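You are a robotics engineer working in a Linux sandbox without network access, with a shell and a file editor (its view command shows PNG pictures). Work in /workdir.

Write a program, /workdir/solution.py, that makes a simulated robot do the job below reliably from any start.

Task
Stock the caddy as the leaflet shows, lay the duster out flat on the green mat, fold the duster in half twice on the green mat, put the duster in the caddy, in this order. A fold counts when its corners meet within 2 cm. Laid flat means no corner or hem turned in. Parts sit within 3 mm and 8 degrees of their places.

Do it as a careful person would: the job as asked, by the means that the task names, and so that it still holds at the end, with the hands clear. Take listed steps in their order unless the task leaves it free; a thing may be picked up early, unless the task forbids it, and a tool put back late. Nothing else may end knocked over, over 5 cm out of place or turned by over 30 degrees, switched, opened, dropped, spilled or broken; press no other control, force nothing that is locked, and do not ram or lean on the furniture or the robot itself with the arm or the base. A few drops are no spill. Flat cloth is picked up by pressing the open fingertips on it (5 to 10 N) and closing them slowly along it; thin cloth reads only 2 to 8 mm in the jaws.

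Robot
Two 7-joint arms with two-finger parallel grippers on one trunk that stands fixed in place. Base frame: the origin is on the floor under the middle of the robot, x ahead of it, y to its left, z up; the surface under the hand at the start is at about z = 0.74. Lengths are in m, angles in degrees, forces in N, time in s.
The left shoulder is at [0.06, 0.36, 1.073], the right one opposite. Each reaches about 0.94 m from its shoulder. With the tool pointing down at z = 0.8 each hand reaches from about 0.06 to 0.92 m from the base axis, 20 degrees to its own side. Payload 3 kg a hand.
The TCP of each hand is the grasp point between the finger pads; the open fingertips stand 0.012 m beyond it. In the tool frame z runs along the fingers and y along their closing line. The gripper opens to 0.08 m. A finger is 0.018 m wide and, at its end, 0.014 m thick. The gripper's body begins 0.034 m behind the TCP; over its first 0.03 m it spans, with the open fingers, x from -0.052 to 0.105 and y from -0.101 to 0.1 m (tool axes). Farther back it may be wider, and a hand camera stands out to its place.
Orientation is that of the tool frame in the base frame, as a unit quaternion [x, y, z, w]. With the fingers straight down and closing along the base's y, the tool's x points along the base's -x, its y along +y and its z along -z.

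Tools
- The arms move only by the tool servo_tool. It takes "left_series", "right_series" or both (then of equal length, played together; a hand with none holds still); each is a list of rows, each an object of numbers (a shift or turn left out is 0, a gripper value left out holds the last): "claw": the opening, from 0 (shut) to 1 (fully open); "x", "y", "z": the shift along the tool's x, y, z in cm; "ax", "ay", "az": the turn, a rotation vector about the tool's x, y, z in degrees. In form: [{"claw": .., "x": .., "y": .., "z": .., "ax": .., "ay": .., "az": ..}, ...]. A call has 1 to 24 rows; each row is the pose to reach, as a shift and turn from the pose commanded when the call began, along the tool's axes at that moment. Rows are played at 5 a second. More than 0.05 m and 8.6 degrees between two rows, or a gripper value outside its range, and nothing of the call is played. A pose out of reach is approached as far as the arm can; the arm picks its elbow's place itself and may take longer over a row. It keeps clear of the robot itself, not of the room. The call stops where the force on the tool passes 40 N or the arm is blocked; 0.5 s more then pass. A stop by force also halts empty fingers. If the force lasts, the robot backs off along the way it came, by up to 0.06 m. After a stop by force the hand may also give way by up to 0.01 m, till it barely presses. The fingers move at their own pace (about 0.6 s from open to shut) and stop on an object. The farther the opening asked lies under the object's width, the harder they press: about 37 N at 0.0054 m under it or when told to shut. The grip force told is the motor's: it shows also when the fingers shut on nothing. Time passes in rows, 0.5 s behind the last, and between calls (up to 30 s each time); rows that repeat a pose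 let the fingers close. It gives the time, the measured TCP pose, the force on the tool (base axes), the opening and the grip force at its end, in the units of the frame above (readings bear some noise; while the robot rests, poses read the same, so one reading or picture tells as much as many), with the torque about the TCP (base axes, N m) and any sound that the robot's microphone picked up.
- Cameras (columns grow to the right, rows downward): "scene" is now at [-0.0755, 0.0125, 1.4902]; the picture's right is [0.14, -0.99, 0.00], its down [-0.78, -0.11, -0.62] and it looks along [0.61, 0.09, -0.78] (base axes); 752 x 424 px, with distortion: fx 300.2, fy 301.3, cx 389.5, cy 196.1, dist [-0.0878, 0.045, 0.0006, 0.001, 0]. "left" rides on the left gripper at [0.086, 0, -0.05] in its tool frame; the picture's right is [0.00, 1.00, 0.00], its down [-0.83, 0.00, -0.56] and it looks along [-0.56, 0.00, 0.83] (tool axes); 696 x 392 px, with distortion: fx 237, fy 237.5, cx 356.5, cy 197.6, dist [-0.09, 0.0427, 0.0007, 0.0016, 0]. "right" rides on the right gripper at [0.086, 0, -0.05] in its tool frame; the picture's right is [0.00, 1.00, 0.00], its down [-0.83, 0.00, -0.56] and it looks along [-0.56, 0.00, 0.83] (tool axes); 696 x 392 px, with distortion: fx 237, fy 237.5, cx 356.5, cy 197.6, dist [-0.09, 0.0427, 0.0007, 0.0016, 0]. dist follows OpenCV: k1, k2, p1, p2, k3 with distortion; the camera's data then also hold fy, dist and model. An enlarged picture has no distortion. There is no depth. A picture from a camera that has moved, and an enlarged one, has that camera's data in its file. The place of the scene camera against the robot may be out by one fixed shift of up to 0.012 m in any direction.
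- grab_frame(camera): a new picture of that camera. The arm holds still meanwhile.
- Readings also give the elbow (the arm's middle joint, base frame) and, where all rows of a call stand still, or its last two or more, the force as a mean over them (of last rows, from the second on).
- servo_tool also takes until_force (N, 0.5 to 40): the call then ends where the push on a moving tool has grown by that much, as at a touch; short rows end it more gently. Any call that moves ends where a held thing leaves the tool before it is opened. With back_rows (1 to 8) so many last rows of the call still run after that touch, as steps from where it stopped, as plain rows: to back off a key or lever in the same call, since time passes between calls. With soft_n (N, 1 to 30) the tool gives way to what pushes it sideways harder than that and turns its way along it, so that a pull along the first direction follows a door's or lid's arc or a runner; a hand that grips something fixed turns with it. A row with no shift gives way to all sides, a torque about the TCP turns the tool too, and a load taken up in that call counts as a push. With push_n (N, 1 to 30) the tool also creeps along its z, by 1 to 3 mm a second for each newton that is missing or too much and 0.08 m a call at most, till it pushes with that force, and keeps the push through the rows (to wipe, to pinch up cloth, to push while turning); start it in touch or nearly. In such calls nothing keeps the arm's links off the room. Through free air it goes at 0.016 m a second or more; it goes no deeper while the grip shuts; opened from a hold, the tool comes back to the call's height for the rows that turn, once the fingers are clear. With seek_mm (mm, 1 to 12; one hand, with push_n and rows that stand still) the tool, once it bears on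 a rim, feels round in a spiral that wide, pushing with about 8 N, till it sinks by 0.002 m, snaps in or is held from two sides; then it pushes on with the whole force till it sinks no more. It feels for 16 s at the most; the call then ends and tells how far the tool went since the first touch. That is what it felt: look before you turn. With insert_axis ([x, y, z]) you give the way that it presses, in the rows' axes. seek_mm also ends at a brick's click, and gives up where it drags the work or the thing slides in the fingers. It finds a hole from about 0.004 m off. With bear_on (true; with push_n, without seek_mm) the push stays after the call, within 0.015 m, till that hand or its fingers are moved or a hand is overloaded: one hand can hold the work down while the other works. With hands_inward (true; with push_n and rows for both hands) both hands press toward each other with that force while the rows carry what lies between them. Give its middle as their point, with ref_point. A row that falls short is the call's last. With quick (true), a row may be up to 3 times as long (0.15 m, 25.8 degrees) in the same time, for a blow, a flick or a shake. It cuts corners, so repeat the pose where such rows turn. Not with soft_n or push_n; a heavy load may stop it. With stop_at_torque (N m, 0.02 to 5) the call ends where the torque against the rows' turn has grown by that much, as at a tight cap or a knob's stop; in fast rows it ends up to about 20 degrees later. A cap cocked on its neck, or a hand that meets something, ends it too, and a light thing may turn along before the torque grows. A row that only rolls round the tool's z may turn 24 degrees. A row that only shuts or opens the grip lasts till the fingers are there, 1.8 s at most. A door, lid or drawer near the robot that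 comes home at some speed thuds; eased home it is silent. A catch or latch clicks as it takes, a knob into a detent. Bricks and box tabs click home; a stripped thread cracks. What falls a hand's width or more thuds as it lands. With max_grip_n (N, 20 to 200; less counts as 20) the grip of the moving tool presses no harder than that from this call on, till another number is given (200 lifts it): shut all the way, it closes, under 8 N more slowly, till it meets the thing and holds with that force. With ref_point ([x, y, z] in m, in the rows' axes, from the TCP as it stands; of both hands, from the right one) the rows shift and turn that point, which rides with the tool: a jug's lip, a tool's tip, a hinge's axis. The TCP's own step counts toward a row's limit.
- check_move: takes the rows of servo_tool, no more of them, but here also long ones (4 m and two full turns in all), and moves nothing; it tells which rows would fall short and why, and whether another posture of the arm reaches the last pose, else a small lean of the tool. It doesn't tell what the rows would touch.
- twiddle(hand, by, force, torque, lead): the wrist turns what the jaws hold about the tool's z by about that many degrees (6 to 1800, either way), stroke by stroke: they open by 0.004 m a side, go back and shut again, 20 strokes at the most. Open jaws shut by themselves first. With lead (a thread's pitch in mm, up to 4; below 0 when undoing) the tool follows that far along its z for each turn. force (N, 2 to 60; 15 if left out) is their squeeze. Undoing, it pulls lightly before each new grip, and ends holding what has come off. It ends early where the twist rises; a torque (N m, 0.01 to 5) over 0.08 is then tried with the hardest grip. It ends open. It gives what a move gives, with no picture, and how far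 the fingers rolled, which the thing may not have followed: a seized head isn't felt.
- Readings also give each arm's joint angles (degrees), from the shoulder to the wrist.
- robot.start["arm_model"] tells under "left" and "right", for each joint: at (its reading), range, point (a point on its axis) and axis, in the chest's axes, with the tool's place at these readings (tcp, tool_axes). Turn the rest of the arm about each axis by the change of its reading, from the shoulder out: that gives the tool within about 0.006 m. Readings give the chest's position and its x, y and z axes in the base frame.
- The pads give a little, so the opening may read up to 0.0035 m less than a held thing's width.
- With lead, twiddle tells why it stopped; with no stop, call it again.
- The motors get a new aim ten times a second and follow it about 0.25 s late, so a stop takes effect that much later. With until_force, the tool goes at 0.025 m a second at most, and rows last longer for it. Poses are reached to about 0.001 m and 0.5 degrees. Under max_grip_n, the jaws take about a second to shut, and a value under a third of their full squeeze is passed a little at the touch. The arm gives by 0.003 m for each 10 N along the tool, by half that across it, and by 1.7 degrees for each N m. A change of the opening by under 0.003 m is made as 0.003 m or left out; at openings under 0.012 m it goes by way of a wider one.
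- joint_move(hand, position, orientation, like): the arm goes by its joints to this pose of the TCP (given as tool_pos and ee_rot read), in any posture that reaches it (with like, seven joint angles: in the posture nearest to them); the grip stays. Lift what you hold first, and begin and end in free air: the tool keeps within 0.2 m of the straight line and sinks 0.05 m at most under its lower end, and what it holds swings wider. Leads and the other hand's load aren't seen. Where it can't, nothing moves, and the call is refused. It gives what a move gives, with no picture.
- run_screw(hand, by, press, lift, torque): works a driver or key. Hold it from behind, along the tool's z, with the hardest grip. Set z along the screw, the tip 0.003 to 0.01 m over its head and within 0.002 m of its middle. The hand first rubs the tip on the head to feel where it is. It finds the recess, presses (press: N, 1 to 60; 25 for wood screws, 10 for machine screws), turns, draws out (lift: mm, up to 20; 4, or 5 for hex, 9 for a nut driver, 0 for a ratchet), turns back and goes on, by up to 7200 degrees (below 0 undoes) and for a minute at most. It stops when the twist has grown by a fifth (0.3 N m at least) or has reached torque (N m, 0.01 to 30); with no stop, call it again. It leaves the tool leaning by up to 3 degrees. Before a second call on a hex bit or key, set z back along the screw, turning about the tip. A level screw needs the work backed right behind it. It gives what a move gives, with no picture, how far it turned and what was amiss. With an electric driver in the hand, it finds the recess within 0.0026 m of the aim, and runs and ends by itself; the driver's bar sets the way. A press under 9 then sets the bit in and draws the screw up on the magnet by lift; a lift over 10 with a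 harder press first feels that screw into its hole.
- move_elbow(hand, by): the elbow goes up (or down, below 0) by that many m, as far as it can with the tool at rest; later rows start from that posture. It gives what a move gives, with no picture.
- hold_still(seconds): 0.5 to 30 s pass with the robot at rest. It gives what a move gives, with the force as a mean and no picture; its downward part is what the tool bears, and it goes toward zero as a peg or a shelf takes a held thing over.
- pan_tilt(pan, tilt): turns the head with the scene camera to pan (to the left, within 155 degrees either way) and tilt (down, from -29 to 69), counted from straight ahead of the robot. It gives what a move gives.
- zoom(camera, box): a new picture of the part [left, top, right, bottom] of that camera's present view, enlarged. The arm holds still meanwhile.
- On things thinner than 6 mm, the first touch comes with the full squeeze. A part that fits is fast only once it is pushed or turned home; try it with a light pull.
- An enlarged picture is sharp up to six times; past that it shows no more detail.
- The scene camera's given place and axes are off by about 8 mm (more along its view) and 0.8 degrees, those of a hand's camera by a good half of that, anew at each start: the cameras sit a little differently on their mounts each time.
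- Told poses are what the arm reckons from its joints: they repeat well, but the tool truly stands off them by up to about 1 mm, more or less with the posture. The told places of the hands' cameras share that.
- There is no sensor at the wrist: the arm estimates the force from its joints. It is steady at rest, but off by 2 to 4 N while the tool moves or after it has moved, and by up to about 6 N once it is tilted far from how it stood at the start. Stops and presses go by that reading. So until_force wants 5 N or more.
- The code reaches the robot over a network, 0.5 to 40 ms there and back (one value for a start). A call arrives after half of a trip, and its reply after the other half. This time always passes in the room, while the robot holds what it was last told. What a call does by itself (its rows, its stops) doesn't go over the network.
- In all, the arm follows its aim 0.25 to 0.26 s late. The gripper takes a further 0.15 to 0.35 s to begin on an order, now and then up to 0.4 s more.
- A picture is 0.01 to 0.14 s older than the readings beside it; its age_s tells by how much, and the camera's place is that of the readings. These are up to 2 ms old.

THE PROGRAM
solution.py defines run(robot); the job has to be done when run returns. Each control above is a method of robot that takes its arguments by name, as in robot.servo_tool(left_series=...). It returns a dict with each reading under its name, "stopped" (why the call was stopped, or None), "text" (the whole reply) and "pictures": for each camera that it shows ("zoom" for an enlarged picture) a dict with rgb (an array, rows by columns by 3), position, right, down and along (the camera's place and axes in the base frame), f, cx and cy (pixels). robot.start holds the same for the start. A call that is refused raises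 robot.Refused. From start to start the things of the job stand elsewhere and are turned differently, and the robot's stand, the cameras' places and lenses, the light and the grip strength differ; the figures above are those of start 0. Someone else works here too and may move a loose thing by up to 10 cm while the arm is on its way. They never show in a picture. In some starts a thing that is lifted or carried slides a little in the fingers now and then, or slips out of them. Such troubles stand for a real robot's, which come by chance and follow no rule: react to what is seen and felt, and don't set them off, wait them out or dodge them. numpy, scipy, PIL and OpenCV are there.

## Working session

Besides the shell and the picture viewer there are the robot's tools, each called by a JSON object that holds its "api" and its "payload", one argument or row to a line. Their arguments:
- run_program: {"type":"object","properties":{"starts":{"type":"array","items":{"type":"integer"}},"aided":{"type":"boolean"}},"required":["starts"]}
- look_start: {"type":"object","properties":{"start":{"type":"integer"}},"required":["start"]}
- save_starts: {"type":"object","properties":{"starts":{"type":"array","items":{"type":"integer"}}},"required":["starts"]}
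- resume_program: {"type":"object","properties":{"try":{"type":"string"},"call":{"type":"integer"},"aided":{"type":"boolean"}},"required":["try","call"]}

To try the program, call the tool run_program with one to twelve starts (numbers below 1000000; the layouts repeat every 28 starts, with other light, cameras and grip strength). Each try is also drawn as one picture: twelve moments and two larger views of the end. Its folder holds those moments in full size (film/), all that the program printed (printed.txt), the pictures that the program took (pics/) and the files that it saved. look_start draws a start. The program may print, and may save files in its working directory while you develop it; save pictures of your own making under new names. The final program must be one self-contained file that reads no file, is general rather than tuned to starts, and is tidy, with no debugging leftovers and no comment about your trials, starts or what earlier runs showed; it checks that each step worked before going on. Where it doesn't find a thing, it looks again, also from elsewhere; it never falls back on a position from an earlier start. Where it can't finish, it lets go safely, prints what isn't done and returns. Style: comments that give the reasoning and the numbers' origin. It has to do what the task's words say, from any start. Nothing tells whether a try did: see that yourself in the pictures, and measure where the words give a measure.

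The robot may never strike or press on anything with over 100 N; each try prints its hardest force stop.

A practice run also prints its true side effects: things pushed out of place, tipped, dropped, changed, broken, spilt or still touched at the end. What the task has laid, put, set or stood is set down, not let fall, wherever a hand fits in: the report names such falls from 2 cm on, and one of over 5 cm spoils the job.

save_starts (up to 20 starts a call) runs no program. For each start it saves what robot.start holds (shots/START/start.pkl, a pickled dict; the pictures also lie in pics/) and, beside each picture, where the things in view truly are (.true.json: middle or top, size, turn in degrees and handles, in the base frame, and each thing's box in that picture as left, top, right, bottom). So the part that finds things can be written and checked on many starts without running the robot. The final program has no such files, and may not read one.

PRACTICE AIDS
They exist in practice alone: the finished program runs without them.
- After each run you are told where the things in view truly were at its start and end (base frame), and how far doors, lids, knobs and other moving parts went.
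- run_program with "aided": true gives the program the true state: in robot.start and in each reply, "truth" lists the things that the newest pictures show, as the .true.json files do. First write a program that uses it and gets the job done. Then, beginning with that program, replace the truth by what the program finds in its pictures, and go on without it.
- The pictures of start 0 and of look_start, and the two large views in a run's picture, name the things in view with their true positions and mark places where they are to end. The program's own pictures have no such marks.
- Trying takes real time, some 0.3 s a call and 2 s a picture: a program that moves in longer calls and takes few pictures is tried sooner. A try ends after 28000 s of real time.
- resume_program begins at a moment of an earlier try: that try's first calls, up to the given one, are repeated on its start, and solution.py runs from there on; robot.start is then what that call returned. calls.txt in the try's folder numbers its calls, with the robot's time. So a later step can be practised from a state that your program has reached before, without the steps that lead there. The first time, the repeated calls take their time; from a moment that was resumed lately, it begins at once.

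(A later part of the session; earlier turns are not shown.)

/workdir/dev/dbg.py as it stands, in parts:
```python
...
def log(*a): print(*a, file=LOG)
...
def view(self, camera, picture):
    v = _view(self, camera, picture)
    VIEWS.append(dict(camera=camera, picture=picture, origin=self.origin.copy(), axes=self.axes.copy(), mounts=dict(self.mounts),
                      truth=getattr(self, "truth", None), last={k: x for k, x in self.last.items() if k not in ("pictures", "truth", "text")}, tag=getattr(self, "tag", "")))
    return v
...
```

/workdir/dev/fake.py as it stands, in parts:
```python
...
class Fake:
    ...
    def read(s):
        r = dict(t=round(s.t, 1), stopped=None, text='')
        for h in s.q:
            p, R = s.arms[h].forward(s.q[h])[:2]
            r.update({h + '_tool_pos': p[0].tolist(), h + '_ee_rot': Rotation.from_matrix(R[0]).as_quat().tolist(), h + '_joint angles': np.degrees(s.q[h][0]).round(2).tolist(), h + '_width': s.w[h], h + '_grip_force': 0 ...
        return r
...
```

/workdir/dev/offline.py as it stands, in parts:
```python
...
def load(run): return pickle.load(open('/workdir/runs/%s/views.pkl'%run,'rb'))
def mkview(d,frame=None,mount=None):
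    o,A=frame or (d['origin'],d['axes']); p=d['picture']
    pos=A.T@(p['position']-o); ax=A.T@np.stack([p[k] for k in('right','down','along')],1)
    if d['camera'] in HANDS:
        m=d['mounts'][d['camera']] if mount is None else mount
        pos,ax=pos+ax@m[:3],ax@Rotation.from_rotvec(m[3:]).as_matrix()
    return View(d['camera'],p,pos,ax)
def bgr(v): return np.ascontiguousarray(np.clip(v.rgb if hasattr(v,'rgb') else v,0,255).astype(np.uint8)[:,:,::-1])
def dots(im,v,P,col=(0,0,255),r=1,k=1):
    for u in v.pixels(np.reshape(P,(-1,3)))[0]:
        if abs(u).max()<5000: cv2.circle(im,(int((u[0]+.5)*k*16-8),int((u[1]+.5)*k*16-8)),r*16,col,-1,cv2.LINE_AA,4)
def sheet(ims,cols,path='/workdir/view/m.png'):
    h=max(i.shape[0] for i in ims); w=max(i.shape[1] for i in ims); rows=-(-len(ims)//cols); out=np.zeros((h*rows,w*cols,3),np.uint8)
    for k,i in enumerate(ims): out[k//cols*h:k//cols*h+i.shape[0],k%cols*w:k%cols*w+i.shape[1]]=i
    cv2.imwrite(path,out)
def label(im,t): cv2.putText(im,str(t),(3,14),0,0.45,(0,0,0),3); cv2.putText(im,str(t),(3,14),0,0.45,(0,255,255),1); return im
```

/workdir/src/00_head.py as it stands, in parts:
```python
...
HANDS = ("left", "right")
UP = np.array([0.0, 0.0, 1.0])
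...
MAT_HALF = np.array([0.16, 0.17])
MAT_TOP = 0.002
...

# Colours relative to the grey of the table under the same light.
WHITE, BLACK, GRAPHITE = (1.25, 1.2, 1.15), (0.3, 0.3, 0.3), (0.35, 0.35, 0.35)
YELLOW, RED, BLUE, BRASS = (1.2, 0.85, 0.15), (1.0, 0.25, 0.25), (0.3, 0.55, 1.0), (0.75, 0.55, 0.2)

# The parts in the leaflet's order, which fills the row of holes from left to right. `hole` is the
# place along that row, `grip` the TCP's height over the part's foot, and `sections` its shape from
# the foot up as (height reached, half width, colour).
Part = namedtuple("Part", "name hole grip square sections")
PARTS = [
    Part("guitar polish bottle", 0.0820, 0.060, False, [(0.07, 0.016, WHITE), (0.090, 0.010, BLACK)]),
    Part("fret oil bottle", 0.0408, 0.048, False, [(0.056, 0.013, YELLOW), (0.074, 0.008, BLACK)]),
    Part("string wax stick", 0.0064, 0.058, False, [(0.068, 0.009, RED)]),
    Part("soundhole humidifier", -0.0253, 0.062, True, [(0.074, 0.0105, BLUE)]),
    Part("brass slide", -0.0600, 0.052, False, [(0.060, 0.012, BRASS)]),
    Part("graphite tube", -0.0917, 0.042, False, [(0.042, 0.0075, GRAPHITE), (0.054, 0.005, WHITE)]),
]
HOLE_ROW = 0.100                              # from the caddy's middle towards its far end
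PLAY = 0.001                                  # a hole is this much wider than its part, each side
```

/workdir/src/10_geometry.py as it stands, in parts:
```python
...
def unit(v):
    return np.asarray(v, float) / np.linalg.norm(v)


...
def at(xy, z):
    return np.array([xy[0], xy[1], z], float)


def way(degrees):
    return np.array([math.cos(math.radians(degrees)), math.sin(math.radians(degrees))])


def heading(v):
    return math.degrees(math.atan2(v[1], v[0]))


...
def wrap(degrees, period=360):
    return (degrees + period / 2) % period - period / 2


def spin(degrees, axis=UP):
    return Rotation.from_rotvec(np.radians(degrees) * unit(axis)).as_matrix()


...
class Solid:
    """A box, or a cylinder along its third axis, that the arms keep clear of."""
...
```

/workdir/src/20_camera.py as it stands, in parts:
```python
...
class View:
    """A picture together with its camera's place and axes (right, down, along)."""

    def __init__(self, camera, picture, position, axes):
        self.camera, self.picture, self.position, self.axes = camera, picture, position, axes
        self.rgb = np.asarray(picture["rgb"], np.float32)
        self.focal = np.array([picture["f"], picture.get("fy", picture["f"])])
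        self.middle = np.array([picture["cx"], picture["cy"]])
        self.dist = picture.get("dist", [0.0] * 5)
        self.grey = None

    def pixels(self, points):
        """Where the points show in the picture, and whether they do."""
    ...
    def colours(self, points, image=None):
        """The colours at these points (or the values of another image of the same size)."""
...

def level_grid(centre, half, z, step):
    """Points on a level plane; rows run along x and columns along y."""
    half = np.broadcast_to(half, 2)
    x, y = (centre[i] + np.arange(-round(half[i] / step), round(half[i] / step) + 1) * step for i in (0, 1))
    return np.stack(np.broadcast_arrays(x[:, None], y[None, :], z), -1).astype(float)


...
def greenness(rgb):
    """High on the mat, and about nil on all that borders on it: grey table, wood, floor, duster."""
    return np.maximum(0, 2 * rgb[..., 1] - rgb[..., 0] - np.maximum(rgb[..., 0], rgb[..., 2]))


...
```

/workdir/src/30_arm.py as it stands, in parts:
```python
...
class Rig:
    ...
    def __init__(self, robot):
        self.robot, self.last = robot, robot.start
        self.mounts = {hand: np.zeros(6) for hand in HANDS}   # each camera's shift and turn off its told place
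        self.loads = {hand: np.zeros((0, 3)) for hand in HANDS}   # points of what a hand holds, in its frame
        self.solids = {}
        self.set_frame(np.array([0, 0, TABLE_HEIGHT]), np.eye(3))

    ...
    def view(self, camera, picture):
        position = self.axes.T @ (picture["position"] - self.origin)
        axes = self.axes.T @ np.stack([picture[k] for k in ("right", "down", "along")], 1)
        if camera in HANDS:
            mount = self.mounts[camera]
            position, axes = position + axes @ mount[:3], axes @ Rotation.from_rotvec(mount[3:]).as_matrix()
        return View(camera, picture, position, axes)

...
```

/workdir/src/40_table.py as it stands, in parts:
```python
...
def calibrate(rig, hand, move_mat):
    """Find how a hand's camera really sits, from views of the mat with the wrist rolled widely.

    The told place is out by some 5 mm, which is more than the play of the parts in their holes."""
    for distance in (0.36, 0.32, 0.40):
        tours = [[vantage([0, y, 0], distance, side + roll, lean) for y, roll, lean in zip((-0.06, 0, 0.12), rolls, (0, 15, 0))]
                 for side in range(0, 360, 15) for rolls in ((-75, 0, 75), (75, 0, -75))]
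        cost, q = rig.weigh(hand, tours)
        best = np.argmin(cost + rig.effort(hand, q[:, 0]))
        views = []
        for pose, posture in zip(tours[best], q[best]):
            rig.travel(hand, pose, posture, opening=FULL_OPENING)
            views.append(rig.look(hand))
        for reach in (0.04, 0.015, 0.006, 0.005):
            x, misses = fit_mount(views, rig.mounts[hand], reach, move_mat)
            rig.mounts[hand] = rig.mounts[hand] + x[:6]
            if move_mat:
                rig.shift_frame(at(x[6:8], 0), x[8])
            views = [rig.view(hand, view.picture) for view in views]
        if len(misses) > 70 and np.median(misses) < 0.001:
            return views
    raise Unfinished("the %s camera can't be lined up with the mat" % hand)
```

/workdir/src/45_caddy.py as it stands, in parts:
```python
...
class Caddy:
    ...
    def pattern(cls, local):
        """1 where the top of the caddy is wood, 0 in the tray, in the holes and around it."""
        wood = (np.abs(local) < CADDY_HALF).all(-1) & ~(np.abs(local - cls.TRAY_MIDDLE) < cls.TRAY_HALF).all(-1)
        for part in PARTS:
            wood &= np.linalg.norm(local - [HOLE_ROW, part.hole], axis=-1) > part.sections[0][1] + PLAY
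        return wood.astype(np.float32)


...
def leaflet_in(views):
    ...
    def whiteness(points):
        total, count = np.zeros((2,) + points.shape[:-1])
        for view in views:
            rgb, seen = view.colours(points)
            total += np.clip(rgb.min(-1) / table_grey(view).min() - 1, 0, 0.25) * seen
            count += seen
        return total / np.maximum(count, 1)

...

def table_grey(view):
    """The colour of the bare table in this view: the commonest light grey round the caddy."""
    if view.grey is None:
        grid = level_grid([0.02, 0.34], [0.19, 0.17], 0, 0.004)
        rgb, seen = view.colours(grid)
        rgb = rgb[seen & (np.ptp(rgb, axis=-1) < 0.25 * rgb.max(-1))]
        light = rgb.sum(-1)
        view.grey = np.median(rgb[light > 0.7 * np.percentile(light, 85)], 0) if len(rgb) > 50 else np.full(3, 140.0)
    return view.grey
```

View /workdir/view/m.png

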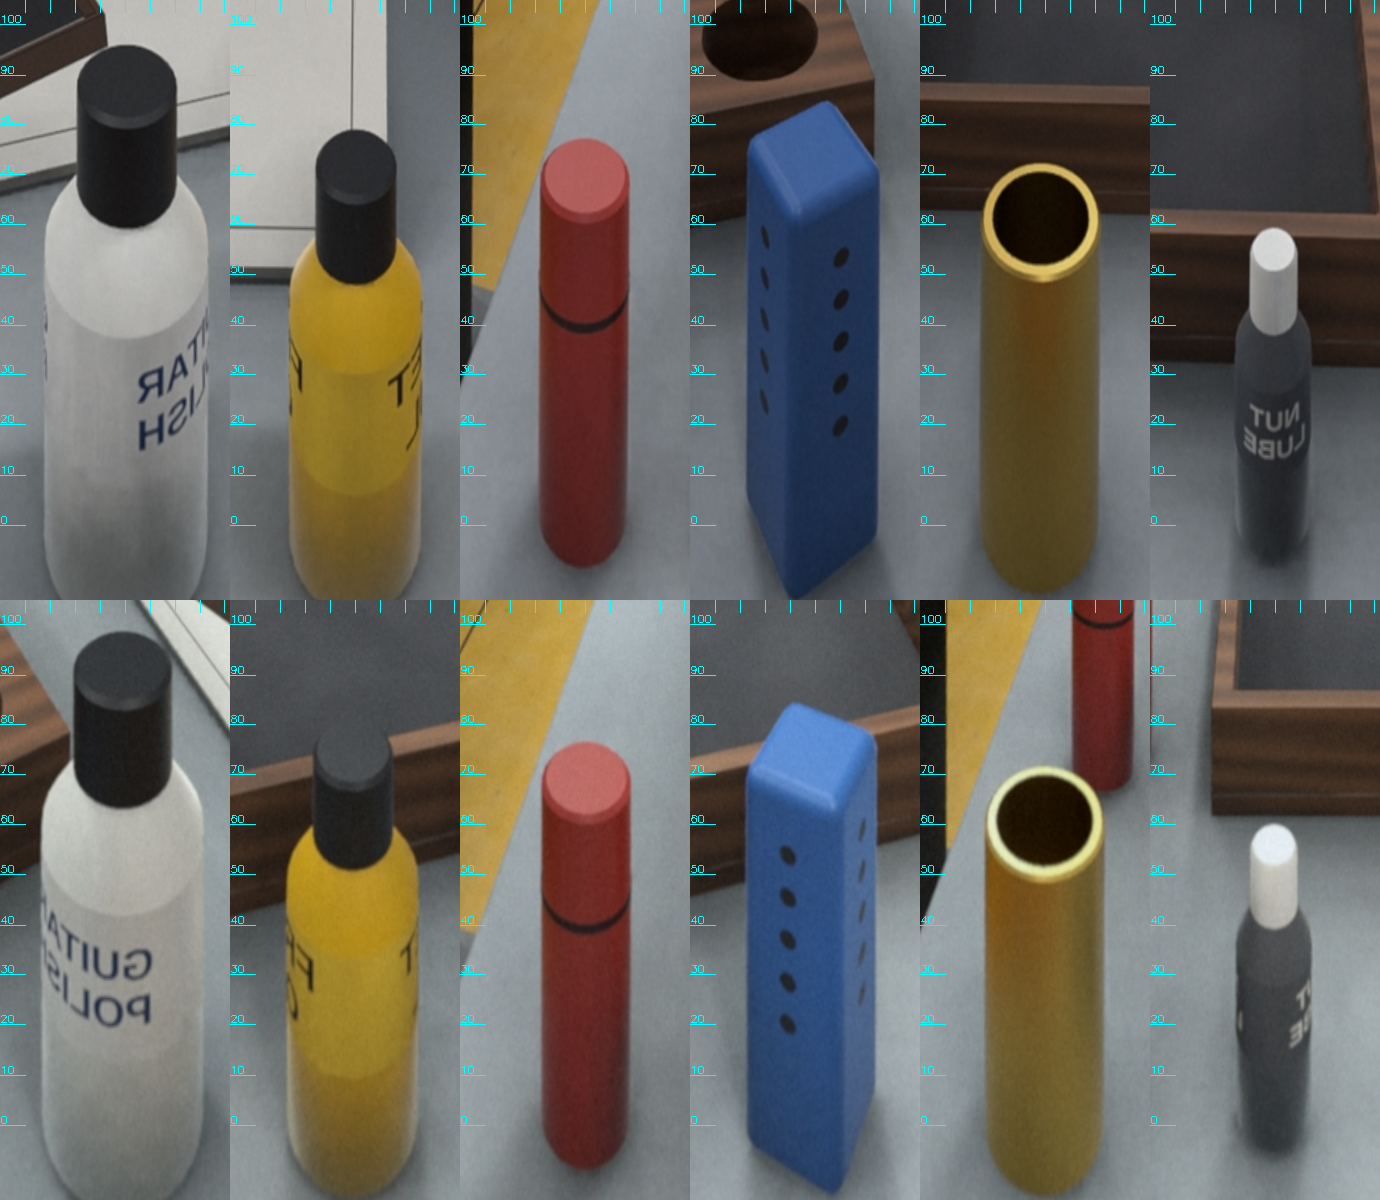

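```bash
cd /workdir && cat > dev/t5.py <<'EOF'
exec(open('/workdir/dev/offline.py').read())
np.set_printoptions(precision=2,suppress=True,linewidth=200)
M=pickle.load(open('dev/cal021.pkl','rb'))
for n in (0,4,23,14,9,19):
    D=load('021_start%d'%n); o,A,m=M[n]
    V=[mkview(d,(o,A),m) for d in D[1:4]+D[-4:]]
    out=[]
    for v in V:
        rgb,s=v.colours(level_grid([0,0.05],0.1,0.002,0.005)); 
        rgb2,s2=v.colours(level_grid([0.185,0.05],[0.01,0.1],0,0.005)); 
        out.append((np.median(rgb[s],0).round() if s.sum()>20 else None, np.median(rgb2[s2],0).round() if s2.sum()>20 else None, table_grey(v).round()))
    print(n); [print('   ',*x) for x in out]
SEC={0:[(0.01,0.06,0.016),(0.074,0.088,0.01)],1:[(0.01,0.05,0.013),(0.061,0.072,0.008)],2:[(0.005,0.065,0.009)],3:[(0.005,0.07,0.0105)],4:[(0.005,0.058,0.012)],5:[(0.005,0.036,0.0075),(0.045,0.053,0.0047)]}
for n in (0,19):
    D=load('022_start%d'%n); Z=[d for d in D if d['camera'] in HANDS and 'dist' not in d['picture']]
    g=table_grey(mkview(D[4])); print(n,g)
    tr={t['name']:t for t in D[0]['truth']}
    for k,(d,p) in enumerate(zip(Z,PARTS)):
        v=mkview(d); c=(np.array(tr[p.name]['centre'])-d['origin'])@d['axes']; c[2]=0; h=heading(v.position-c)
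        for lo,hi,r in SEC[k]:
            P=np.array([c+at(r*way(h+a),z) for a in range(-50,51,10) for z in np.linspace(lo,hi,12)])
            rgb=v.colours(P)[0]/g; b=rgb.mean(1)
            print('  ',p.name,np.median(rgb,0),np.percentile(b,[10,90]))
        print('      top',v.colours((c+p.sections[-1][0]*UP)[None])[0][0]/g)
EOF
python3 dev/t5.py
```

```text
0
    [67. 97. 81.] [134. 140. 144.] [112. 117. 121.]
    [ 75. 108.  91.] [155. 162. 167.] [144. 150. 155.]
    [ 80. 116.  98.] [150. 157. 162.] [136. 142. 146.]
    [ 79. 112.  95.] [147. 153. 158.] [135. 141. 146.]
    [ 70. 101.  85.] None [137. 143. 148.]
    [ 80. 114.  96.] [151. 158. 164.] [143. 149. 154.]
    [ 79. 113.  95.] None [136. 142. 147.]
4
    [ 69. 101.  85.] [134. 143. 148.] [117. 125. 129.]
    [65. 95. 80.] [130. 139. 144.] [110. 118. 122.]
    [59. 87. 73.] [128. 136. 140.] [110. 116. 121.]
    [ 68. 100.  84.] [127. 135. 140.] [115. 123. 127.]
    [ 69. 102.  86.] None [121. 129. 133.]
    [60. 89. 75.] [119. 127. 131.] [108. 116. 120.]
    None None [129. 137. 142.]
23
    [ 82. 124. 106.] [165. 179. 187.] [135. 149. 155.]
    [ 73. 111.  95.] [145. 159. 166.] [129. 141. 147.]
    [ 81. 123. 105.] [154. 169. 176.] [132. 145. 151.]
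    None None [151. 165. 172.]
    [ 89. 135. 115.] None [162. 177. 185.]
    [ 90. 134. 114.] [163. 178. 186.] [156. 170. 178.]
    [ 94. 140. 120.] None [156. 171. 178.]
14
    [ 73. 103.  85.] [141. 146. 148.] [115. 119. 120.]
    [ 73. 103.  85.] [148. 153. 155.] [124. 128. 129.]
    [ 76. 109.  89.] [148. 153. 155.] [126. 131. 132.]
    [ 79. 112.  93.] None [142. 147. 148.]
    None [158. 163. 165.] [138. 143. 143.]
    [ 74. 105.  87.] None [138. 142. 143.]
    [ 76. 107.  88.] None [133. 137. 138.]
9
    [ 71. 104.  86.] [134. 132. 133.] [125. 133. 134.]
    [ 70. 103.  84.] [121. 104. 104.] [111. 119. 120.]
    [ 69. 100.  83.] [141. 136. 136.] [124. 132. 134.]
    [ 71. 104.  86.] None [115. 123. 125.]
    [ 71. 103.  85.] [129. 131. 132.] [123. 130. 131.]
    None [136. 144. 146.] [124. 133. 135.]
    None [158. 167. 169.] [145. 154. 156.]
19
    [ 76. 112.  92.] [144. 153. 155.] [133. 141. 142.]
    [ 76. 112.  92.] [147. 157. 159.] [120. 129. 130.]
    [64. 94. 77.] [130. 138. 140.] [121. 128. 129.]
    [ 84. 122. 101.] [154. 164. 165.] [144. 153. 154.]
    [ 76. 110.  91.] [140. 149. 152.] [136. 144. 145.]
    [ 74. 108.  89.] [143. 152. 154.] [135. 143. 144.]
    None [148. 158. 160.] [138. 146. 148.]
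0 [131.73 137.61 142.37]
   guitar polish bottle [1.02 0.98 0.94] [0.65 1.25]
   guitar polish bottle [0.21 0.2  0.2 ] [0.17 0.28]
      top [0.33 0.33 0.33]
   fret oil bottle [1.08 0.84 0.27] [0.58 0.79]
   fret oil bottle [0.21 0.19 0.19] [0.18 0.27]
      top [0.33 0.33 0.33]
   string wax stick [0.68 0.26 0.23] [0.32 0.43]
      top [1.33 0.69 0.65]
   soundhole humidifier [0.24 0.36 0.57] [0.34 0.48]
      top [0.5  0.72 1.08]
   brass slide [0.65 0.5  0.24] [0.43 0.54]
      top [0.17 0.1  0.02]
   graphite tube [0.33 0.33 0.35] [0.27 0.51]
   graphite tube [0.99 0.95 0.92] [0.91 1.02]
      top [1.59 1.54 1.48]
19 [135.35 143.42 144.75]
   guitar polish bottle [1.05 0.99 0.94] [0.77 1.11]
   guitar polish bottle [0.23 0.2  0.2 ] [0.19 0.25]
      top [0.38 0.37 0.39]
   fret oil bottle [1.08 0.85 0.29] [0.58 0.82]
   fret oil bottle [0.25 0.23 0.22] [0.21 0.27]
      top [0.57 0.56 0.57]
   string wax stick [0.73 0.27 0.24] [0.34 0.46]
      top [1.41 0.75 0.7 ]
   soundhole humidifier [0.34 0.54 0.86] [0.49 0.73]
      top [0.69 1.   1.46]
   brass slide [0.82 0.63 0.3 ] [0.53 0.62]
      top [0.23 0.12 0.03]
   graphite tube [0.45 0.44 0.45] [0.39 0.63]
   graphite tube [1.36 1.28 1.21] [1.18 1.33]
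      top [1.69 1.66 1.67]
```

```bash
cd /workdir && python3 - <<'EOF'
p='src/00_head.py'; s=open(p).read()
a=s.index('# Colours relative'); b=s.index('HOLE_ROW =')
s=s[:a]+'''# Colours relative to the grey of the table under the same light.
WHITE, BLACK, GRAPHITE = (1.2, 1.15, 1.1), (0.27, 0.26, 0.26), (0.42, 0.42, 0.43)
YELLOW, BRASS, BORE = (1.1, 0.85, 0.28), (0.85, 0.66, 0.3), (0.2, 0.11, 0.03)
RED, BLUE, PINK = (0.85, 0.33, 0.3), (0.36, 0.55, 0.85), (1.3, 0.68, 0.64)

# The parts in the leaflet's order, which fills the row of holes from left to right. `hole` is the
# place along that row, `grip` the TCP's height over the part's foot, `top` the colour of its upper
# end, and `sections` its body and cap as (from height, to height, half width, colour).
Part = namedtuple("Part", "name hole grip square top sections")
PARTS = [
    Part("guitar polish bottle", 0.0820, 0.063, False, BLACK, [(0, 0.063, 0.016, WHITE), (0.072, 0.090, 0.0099, BLACK)]),
    Part("fret oil bottle", 0.0408, 0.052, False, BLACK, [(0, 0.052, 0.013, YELLOW), (0.059, 0.074, 0.008, BLACK)]),
    Part("string wax stick", 0.0064, 0.058, False, PINK, [(0, 0.068, 0.009, RED)]),
    Part("soundhole humidifier", -0.0253, 0.060, True, BLUE, [(0, 0.074, 0.0105, BLUE)]),
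    Part("brass slide", -0.0600, 0.052, False, BORE, [(0, 0.060, 0.012, BRASS)]),
    Part("graphite tube", -0.0917, 0.056, False, WHITE, [(0, 0.038, 0.0075, GRAPHITE), (0.043, 0.054, 0.0047, WHITE)]),
]
'''+s[b:]
s+='''

def girth(part):
    """Half the part's width."""
    return part.sections[0][2]


def stature(part):
    return part.sections[-1][1]
'''
open(p,'w').write(s)
p='src/45_caddy.py'; s=open(p).read()
s=s.replace("part.sections[0][1]","girth(part)").replace("table_grey(view).min()","view.grey.min()")
s=s[:s.index('\n\ndef table_grey')]
open(p,'w').write(s)
p='src/20_camera.py'; s=open(p).read()
s=s.replace('''    def __init__(self, camera, picture, position, axes):
        self.camera, self.picture, self.position, self.axes = camera, picture, position, axes
''','''    def __init__(self, camera, picture, position, axes, grey):
        self.camera, self.picture, self.position, self.axes, self.grey = camera, picture, position, axes, grey
''').replace('''        self.grey = None
''','''        self.shades = np.log(cv2.GaussianBlur(self.rgb, (0, 0), 0.6) / np.float32(grey) + 0.08)
        self.likenesses = {}
''').replace('''    """A picture together with its camera's place and axes (right, down, along)."""''','''    """A picture with its camera's place and axes (right, down, along) and the table's grey in it."""''')
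s=s.replace('''

def level_grid''','''
    def likeness(self, colour):
        """From 0 to 1 for each pixel. Shade changes brightness far more than hue, so hue counts more."""
        if colour not in self.likenesses:
            off = self.shades - np.log(np.float32(colour) + 0.08)
            light = off.mean(-1)
            hue = np.linalg.norm(off - light[..., None], axis=-1)
            coloured = np.ptp(colour) > 0.15
            self.likenesses[colour] = 1 / (1 + (light / (0.55 if coloured else 0.35)) ** 4 + (hue / (0.22 if coloured else 0.1)) ** 4)
        return self.likenesses[colour]


def level_grid''',1)
open(p,'w').write(s)
p='src/30_arm.py'; s=open(p).read()
s=s.replace("return View(camera, picture, position, axes)","return View(camera, picture, position, axes, self.greys[camera])")
s=s.replace('''        self.loads =''','''        self.greys = {camera: np.full(3, 140.0) for camera in HANDS + ("scene",)}
        self.loads =''')
open(p,'w').write(s)
p='src/40_table.py'; s=open(p).read()
s=s.replace('''            return views
''','''            # The table is lighter than the mat by these factors, whatever the camera's colour cast.
            rgb, seen = views[1].colours(level_grid([0, 0], MAT_HALF, MAT_TOP, 0.01))
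            rig.greys[hand] = np.median(rgb[seen & (greenness(rgb) > 20)], 0) * [1.75, 1.27, 1.56]
            return [rig.view(hand, view.picture) for view in views]
''')
open(p,'w').write(s)
p='dev/offline.py'; s=open(p).read()
s=s.replace("def mkview(d,frame=None,mount=None):","def mkview(d,frame=None,mount=None,grey=None):").replace("return View(d['camera'],p,pos,ax)","return View(d['camera'],p,pos,ax,np.array(grey if grey is not None else d.get('grey',[135.,142,145])))")
open(p,'w').write(s)
p='dev/dbg.py'; s=open(p).read()
s=s.replace("mounts=dict(self.mounts),","mounts=dict(self.mounts), grey=self.greys[camera],")
open(p,'w').write(s)
EOF
cat > src/50_parts.py <<'EOF'


# ------------------------------------------------------------------------- seeing the parts

class Placed:
    """A part somewhere: the middle of its foot, and its axes (the third runs from foot to top)."""

    def __init__(self, part, foot, axes=np.eye(3), score=0.0):
        self.part, self.foot, self.axes, self.score = part, np.array(foot, float), axes, score

    def point(self, height):
        return self.foot + height * self.axes[:, 2]

    def upright(self):
        return self.axes[2, 2] > 0.9

    def solids(self):
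        """Body and cap, each drawn out over the shoulder between them."""
        ends = [0] + [low for low, *_ in self.part.sections[1:]] + [stature(self.part)]
        return {(self.part.name, i): Solid(self.point((low + high) / 2), [half, half, (high - low) / 2], self.axes, not self.part.square)
                for i, (low, high, (_, _, half, _)) in enumerate(zip(ends, ends[1:], self.part.sections))}

    def hull(self, margin=0.0):
        """Rings of points round the part."""
        return self.foot + np.array([at(way(angle) * (girth(self.part) + margin), z) for angle in range(0, 360, 45)
                                     for z in np.linspace(-margin, stature(self.part) + margin, 5)]) @ self.axes.T

    def covers(self, view, points, margin=0.003):
        """Which of the points show within the part's outline in this view."""
        outline = cv2.convexHull(view.pixels(self.hull(margin))[0].astype(np.float32))
        return np.array([cv2.pointPolygonTest(outline, tuple(uv), False) >= 0 for uv in view.pixels(points)[0]])


def outline(part, eye, square):
    """The part's outline from `eye`, in its own frame: points, the ways out, and the colours inside."""
    normals = np.array([at(way(angle), 0) for angle in range(0, 360, 3)])
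    points, outward, colours = [], [], []
    for low, high, half, colour in part.sections:
        ring = normals * half
        if square:
            # A superellipse is close to this square with its rounded edges.
            ring = ring / (np.abs(normals) ** 9).sum(1, keepdims=True) ** (1 / 9)
        tangents = np.roll(ring, -1, 0) - np.roll(ring, 1, 0)
        facing = (np.cross(tangents, UP) * (eye - ring))[:, :2].sum(1) > 0
        edges = [(ring[i] + z * UP, UP, normals[i]) for i in np.flatnonzero(facing != np.roll(facing, 1))
                 for z in np.linspace(low + 0.002, high - 0.002, max(3, round((high - low) / 0.005)))]
        for z, end in [(low, -1)] + [(high, 1)] * (high == stature(part)):
            # An end that faces the eye shows its far rim against the background, else its near rim.
            rim = np.flatnonzero(facing != ((eye[2] - z) * end > 0))
            edges += [(ring[i] + z * UP, tangents[i], normals[i] + end * UP) for i in rim if i % 5 == 0]
        for point, tangent, out in edges:
            across = unit(np.cross(tangent, point - eye))
            points.append(point)
            outward.append(across * np.sign(across @ out))
            colours.append(colour)
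    return np.array(points), np.array(outward), colours


def part_scores(part, view, feet, axis):
    """How well the part would fit the view with its foot at each of these places; NaN if unseen.

    Its colours have to show inside its outline and on its upper end, and not just outside."""
    toward = view.position - feet
    rise = toward @ axis if axis.ndim == 1 else (toward * axis).sum(-1)
    toward = toward - rise[:, None] * axis
    toward /= np.linalg.norm(toward, axis=1, keepdims=True) + 1e-9
    axes = np.stack(np.broadcast_arrays(toward, np.cross(axis, toward), axis), 1)
    upright = np.all(axis[..., 2] > 0.9)
    points, outward, colours = outline(part, np.array([0.17, 0, 0.3] if upright else [0.3, 0, 0.03]), False)
    terms, seen = [], []

    def sample(local, colour):
        values, shown = view.colours(feet[:, None] + np.asarray(local) @ axes, view.likeness(colour))
        seen.append(shown.all(1))
        return values.mean(1)

    for low, high, half, colour in part.sections:
        mine = np.flatnonzero([c == colour for c in colours])[::2]
        front = [(half, 0, z) for z in np.linspace(low, high, 6)[1:-1]]
        inside = sample(np.r_[points[mine] - 0.002 * outward[mine], front], colour)
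        terms.append(inside * (1 - 0.75 * sample(points[mine] + 0.004 * outward[mine], colour)))
    if upright:
        terms.append(sample([at(0.45 * part.sections[-1][2] * way(a), stature(part)) for a in range(0, 360, 90)], part.top))
    return np.where(np.all(seen, 0), np.prod(np.array(terms) + 0.03, 0) ** (1 / len(terms)), np.nan)


def agreed(scores):
    """One score from those of several views. A part may be half hidden in one, so the best counts
    double; a place that only one view shows counts less, since a picture of the part may be there."""
    count = np.isfinite(scores).sum(0)
    scores = np.nan_to_num(scores)
    return (scores.sum(0) + 0.5 * scores.max(0)) / (np.maximum(count, min(1.5, len(scores))) + 0.5)


def find_standing(part, views, centre, half):
    """The best place for the upright part within `half` of the centre."""
    best = None
    for step, half in ((0.003, half), (0.001, 0.004)):
        feet = level_grid(centre if best is None else best.foot, half, 0, step).reshape(-1, 3)
        likely = np.max([view.colours(feet + stature(part) * UP, view.likeness(part.top))[0] for view in views], 0)
        feet = feet[likely >= min(0.3, likely.max())]
        scores = agreed(np.array([part_scores(part, view, feet, UP) for view in views]))
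        best = Placed(part, feet[np.argmax(scores)], score=scores.max())
    return best


def edge_fit(placed, view, moves, blur, hidden=None):
    """How sharply the colour changes across the part's outline after each of these small moves.

    A move is a shift and a rotation vector about the foot, both in the table's axes."""
    eye = (view.position - placed.foot) @ placed.axes
    points, outward, colours = outline(placed.part, eye, placed.part.square)
    points, outward = points @ placed.axes.T, outward @ placed.axes.T
    shown = view.pixels(placed.foot + points)[1] & (True if hidden is None else ~hidden(placed.foot + points))
    points, outward, colours = points[shown], outward[shown], np.array(colours)[shown]
    points = placed.foot + moves[:, None, :3] + points + np.cross(moves[:, None, 3:], points)
    inside, outside = (view.colours(points + side * blur * outward, view.shades)[0] for side in (-1, 1))
    change = outside - inside
    light = change.mean(-1)
    contrast = np.hypot(light, 2 * np.linalg.norm(change - light[..., None], axis=-1))
    # Edges of other things count little, as they haven't the part's hue on their inner side.
    off = inside - np.log(colours + 0.08)
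    hue = np.linalg.norm(off - off.mean(-1, keepdims=True), axis=-1)
    return (contrast / (contrast + 0.25) / (1 + (hue / 0.4) ** 2)).mean(1) if shown.any() else np.zeros(len(moves))


def refine_part(placed, views, freedoms, blurs=(0.002, 0.001, 0.0005), hidden=None):
    """Move the part along these freedoms (each scaled to move its outline by 1) to fit the views."""
    steps = np.array(list(itertools.product((0, -1, 1), repeat=len(freedoms)))) @ np.array(freedoms, float)
    for blur in blurs:
        for size in (1, 1, 1, 0.5, 0.5, 0.25):
            moves = steps * size * blur
            fits = np.mean([edge_fit(placed, view, moves, blur, hidden) for view in views], 0)
            move = moves[np.argmax(fits)]
            placed = Placed(placed.part, placed.foot + move[:3], Rotation.from_rotvec(move[3:]).as_matrix() @ placed.axes, fits.max())
    return placed


def settle_standing(placed, views):
    """The exact place of an upright part, and for the square one its turn."""
    freedoms = [[1, 0, 0, 0, 0, 0], [0, 1, 0, 0, 0, 0]]
    if not placed.part.square:
        return refine_part(placed, views, freedoms)
    starts = [Placed(placed.part, placed.foot, spin(turn)) for turn in (0, 30, 60)]
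    return max((refine_part(start, views, freedoms + [[0, 0, 0, 0, 0, 70]]) for start in starts), key=lambda p: p.score)
EOF
./mk.sh && cat > dev/t6.py <<'EOF'
exec(open('/workdir/dev/offline.py').read())
import time
np.set_printoptions(precision=1,suppress=True,linewidth=200)
M=pickle.load(open('dev/cal021.pkl','rb'))
import json,glob
def truths(n):
    out={}
    for f in glob.glob('/workdir/shots/%d/pics/*.true.json'%(n%28)):
        for t in json.load(open(f))['things']: out[t['name']]=t
    return out
for n in (0,4,23,14,9,19):
    D=load('021_start%d'%n); o,A,m=M[n]; tr=truths(n)
    for d in D:
        for t in d['truth'] or []: tr[t['name']]=t
    V=[mkview(d,(o,A),m) for d in D[1:4]+D[-4:]]
    rgb,seen=V[1].colours(level_grid([0,0],MAT_HALF,MAT_TOP,0.01)); g=np.median(rgb[seen&(greenness(rgb)>20)],0)*[1.75,1.27,1.56]
    V=[mkview(d,(o,A),m,g) for d in D[-4:-1]]
    print(n)
    for p in PARTS:
        t0=time.time(); f=find_standing(p,V,[0.04,0.37],[0.24,0.19]); t1=time.time(); r=settle_standing(f,V)
        c=(np.array(tr[p.name]['centre'])-o)@A if p.name in tr else np.full(3,np.nan)
        print('  %-22s %.2f'%(p.name,f.score),(f.foot-c)[:2]*1000,(r.foot-c)[:2]*1000,'%.2f'%r.score,[round(float(part_scores(p,v,f.foot[None],UP)[0]),2) for v in V],'%.1f %.1f s'%(t1-t0,time.time()-t1), round(wrap(heading(A@r.axes[:,0])-tr[p.name]['yaw'],90),1) if p.square and p.name in tr else '')
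EOF
python3 dev/t6.py
```

```text
0
  guitar polish bottle   0.55 [-1.3  0.4] [-1.  -0.4] 0.36 [nan, 0.65, 0.4] 0.3 0.2 s 
  fret oil bottle        0.44 [-0.4  0.4] [1.  0.4] 0.17 [nan, 0.59, nan] 0.2 0.1 s 
  string wax stick       0.56 [-3.3 -4.8] [-2.3 -0.9] 0.17 [0.52, 0.58, nan] 0.3 0.1 s 
  soundhole humidifier   0.80 [-0.4  0.3] [ 0.  -0.5] 0.30 [0.8, 0.87, 0.69] 0.1 0.4 s 1.1
  brass slide            0.45 [-3.4 -0.7] [-6.6  1. ] 0.25 [0.52, 0.34, nan] 0.1 0.1 s 
  graphite tube          0.68 [-1.4 -1.7] [-1.7 -0.2] 0.38 [0.59, 0.75, 0.65] 0.4 0.1 s 
4
  guitar polish bottle   0.52 [1.7 0.2] [1.2 0.6] 0.23 [0.4, 0.61, nan] 0.3 0.1 s 
  fret oil bottle        0.37 [0.1 2.8] [0.6 2.3] 0.29 [0.22, 0.41, 0.45] 0.2 0.1 s 
  string wax stick       0.65 [-4.1  6.2] [-0.5  4.5] 0.19 [0.59, 0.69, nan] 0.3 0.1 s 
  soundhole humidifier   0.89 [1.2 0.5] [ 0.3 -0.4] 0.22 [0.91, nan, 0.85] 0.1 0.4 s 10.0
  brass slide            0.58 [-1.1  3.3] [-1.9  1.7] 0.20 [0.56, 0.59, nan] 0.1 0.1 s 
  graphite tube          0.61 [0.9 2.4] [-0.2  2.1] 0.29 [0.65, 0.55, nan] 0.4 0.1 s 
23
  guitar polish bottle   0.54 [  30.6 -244.9] [  27.  -241.7] 0.09 [0.58, nan, 0.49] 0.3 0.1 s 
  fret oil bottle        0.26 [-247.1 -209.2] [-246.1 -210.8] 0.06 [0.04, 0.4, nan] 0.2 0.1 s 
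  string wax stick       0.43 [ 7.1 -2.8] [ 2.3 -0.7] 0.27 [0.57, nan, nan] 0.3 0.1 s 
  soundhole humidifier   0.80 [-0.7 -2.7] [ 2.7 -1.1] 0.33 [0.81, 0.78, nan] 0.1 0.4 s -3.8
  brass slide            0.54 [-0.3  0.6] [ 3.7 -1.3] 0.23 [0.45, 0.31, 0.75] 0.1 0.1 s 
  graphite tube          0.55 [ 223.2 -177.2] [ 226.5 -179. ] 0.14 [0.53, nan, 0.57] 0.4 0.1 s 
14
  guitar polish bottle   0.52 [ 62.5 111.3] [ 63.7 116.8] 0.12 [0.46, 0.61, 0.45] 0.3 0.1 s 
  fret oil bottle        0.26 [ -82.9 -208.9] [ -81.4 -218.6] 0.07 [0.24, nan, 0.27] 0.2 0.1 s 
  string wax stick       0.61 [3.9 7.3] [-0.1  4.6] 0.24 [0.54, 0.58, 0.68] 0.3 0.1 s 
  soundhole humidifier   0.86 [2.2 3.7] [-0.2 -0.6] 0.27 [0.87, nan, 0.83] 0.1 0.4 s 7.1
  brass slide            0.40 [0.  2.6] [ 3.8 -1.3] 0.12 [0.36, 0.42, nan] 0.1 0.1 s 
  graphite tube          0.73 [3.3 4.3] [0.6 2.1] 0.33 [0.7, 0.8, 0.64] 0.3 0.1 s 
9
  guitar polish bottle   0.49 [ 76.5 -79.8] [ 75.3 -80.5] 0.06 [0.65, nan, nan] 0.4 0.1 s 
  fret oil bottle        0.25 [ -31.5 -245.3] [ -31.3 -244.7] 0.06 [0.26, 0.25, nan] 0.3 0.1 s 
  string wax stick       0.61 [1.4 4.3] [1.5 2.7] 0.28 [0.67, 0.53, nan] 0.3 0.1 s 
  soundhole humidifier   0.90 [1.1 0.2] [ 1.1 -0.2] 0.31 [0.92, nan, 0.86] 0.1 0.4 s 18.4
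  brass slide            0.48 [-4.  3.] [0.2 4.1] 0.08 [0.64, nan, nan] 0.1 0.1 s 
  graphite tube          0.63 [2.4 0.9] [-0.4  2.1] 0.40 [nan, 0.62, 0.64] 0.4 0.1 s 
19
  guitar polish bottle   0.62 [  98.8 -265.8] [ 105.4 -267.3] 0.17 [0.57, nan, 0.64] 0.3 0.2 s 
  fret oil bottle        0.41 [-168.2  -54.9] [-171.7  -58.9] 0.05 [nan, 0.55, nan] 0.2 0.1 s 
  string wax stick       0.37 [-4.2 -0.9] [-2.3 -1.3] 0.10 [nan, 0.49, nan] 0.3 0.1 s 
  soundhole humidifier   0.80 [-1.2  1.1] [-0.9 -0.4] 0.28 [0.74, 0.85, nan] 0.1 0.4 s -1.5
  brass slide            0.45 [-3.2  2.1] [-4.9  0.4] 0.09 [nan, 0.6, nan] 0.1 0.1 s 
  graphite tube          0.64 [-3.2  0.1] [-1.6  0.6] 0.24 [nan, 0.86, nan] 0.4 0.1 s 
```

```bash
cd /workdir && cat > dev/t7.py <<'EOF'
exec(open('/workdir/dev/t6.py').read().split('for n in')[0])
ims=[]
for n in (23,14,9,19):
    D=load('021_start%d'%n); o,A,m=M[n]; tr=truths(n)
    for d in D:
        for t in d['truth'] or []: tr[t['name']]=t
    V=[mkview(d,(o,A),m) for d in D[-4:-2]]
    for v in V:
        im=cv2.resize(bgr(v),None,fx=3,fy=3,interpolation=cv2.INTER_CUBIC); U=[]
        for p in PARTS:
            c=(np.array(tr[p.name]['centre'])-o)@A; c[2]=0
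            pts,out,col=outline(p,v.position-c,False)
            dots(im,v,c+pts,(0,0,255),1,3); dots(im,v,c+pts+0.003*out,(0,255,0),1,3); U+=list(v.pixels(c+pts)[0])
        U=np.array(U)*3; mid=((U.min(0)+U.max(0))/2).astype(int); x0=np.clip(mid[0]-400,0,696*3-800); y0=np.clip(mid[1]-200,0,392*3-400)
        ims.append(label(im[y0:y0+400,x0:x0+800].copy(),n))
sheet(ims,2)
EOF
python3 dev/t7.py
```

```text
(no output)
```

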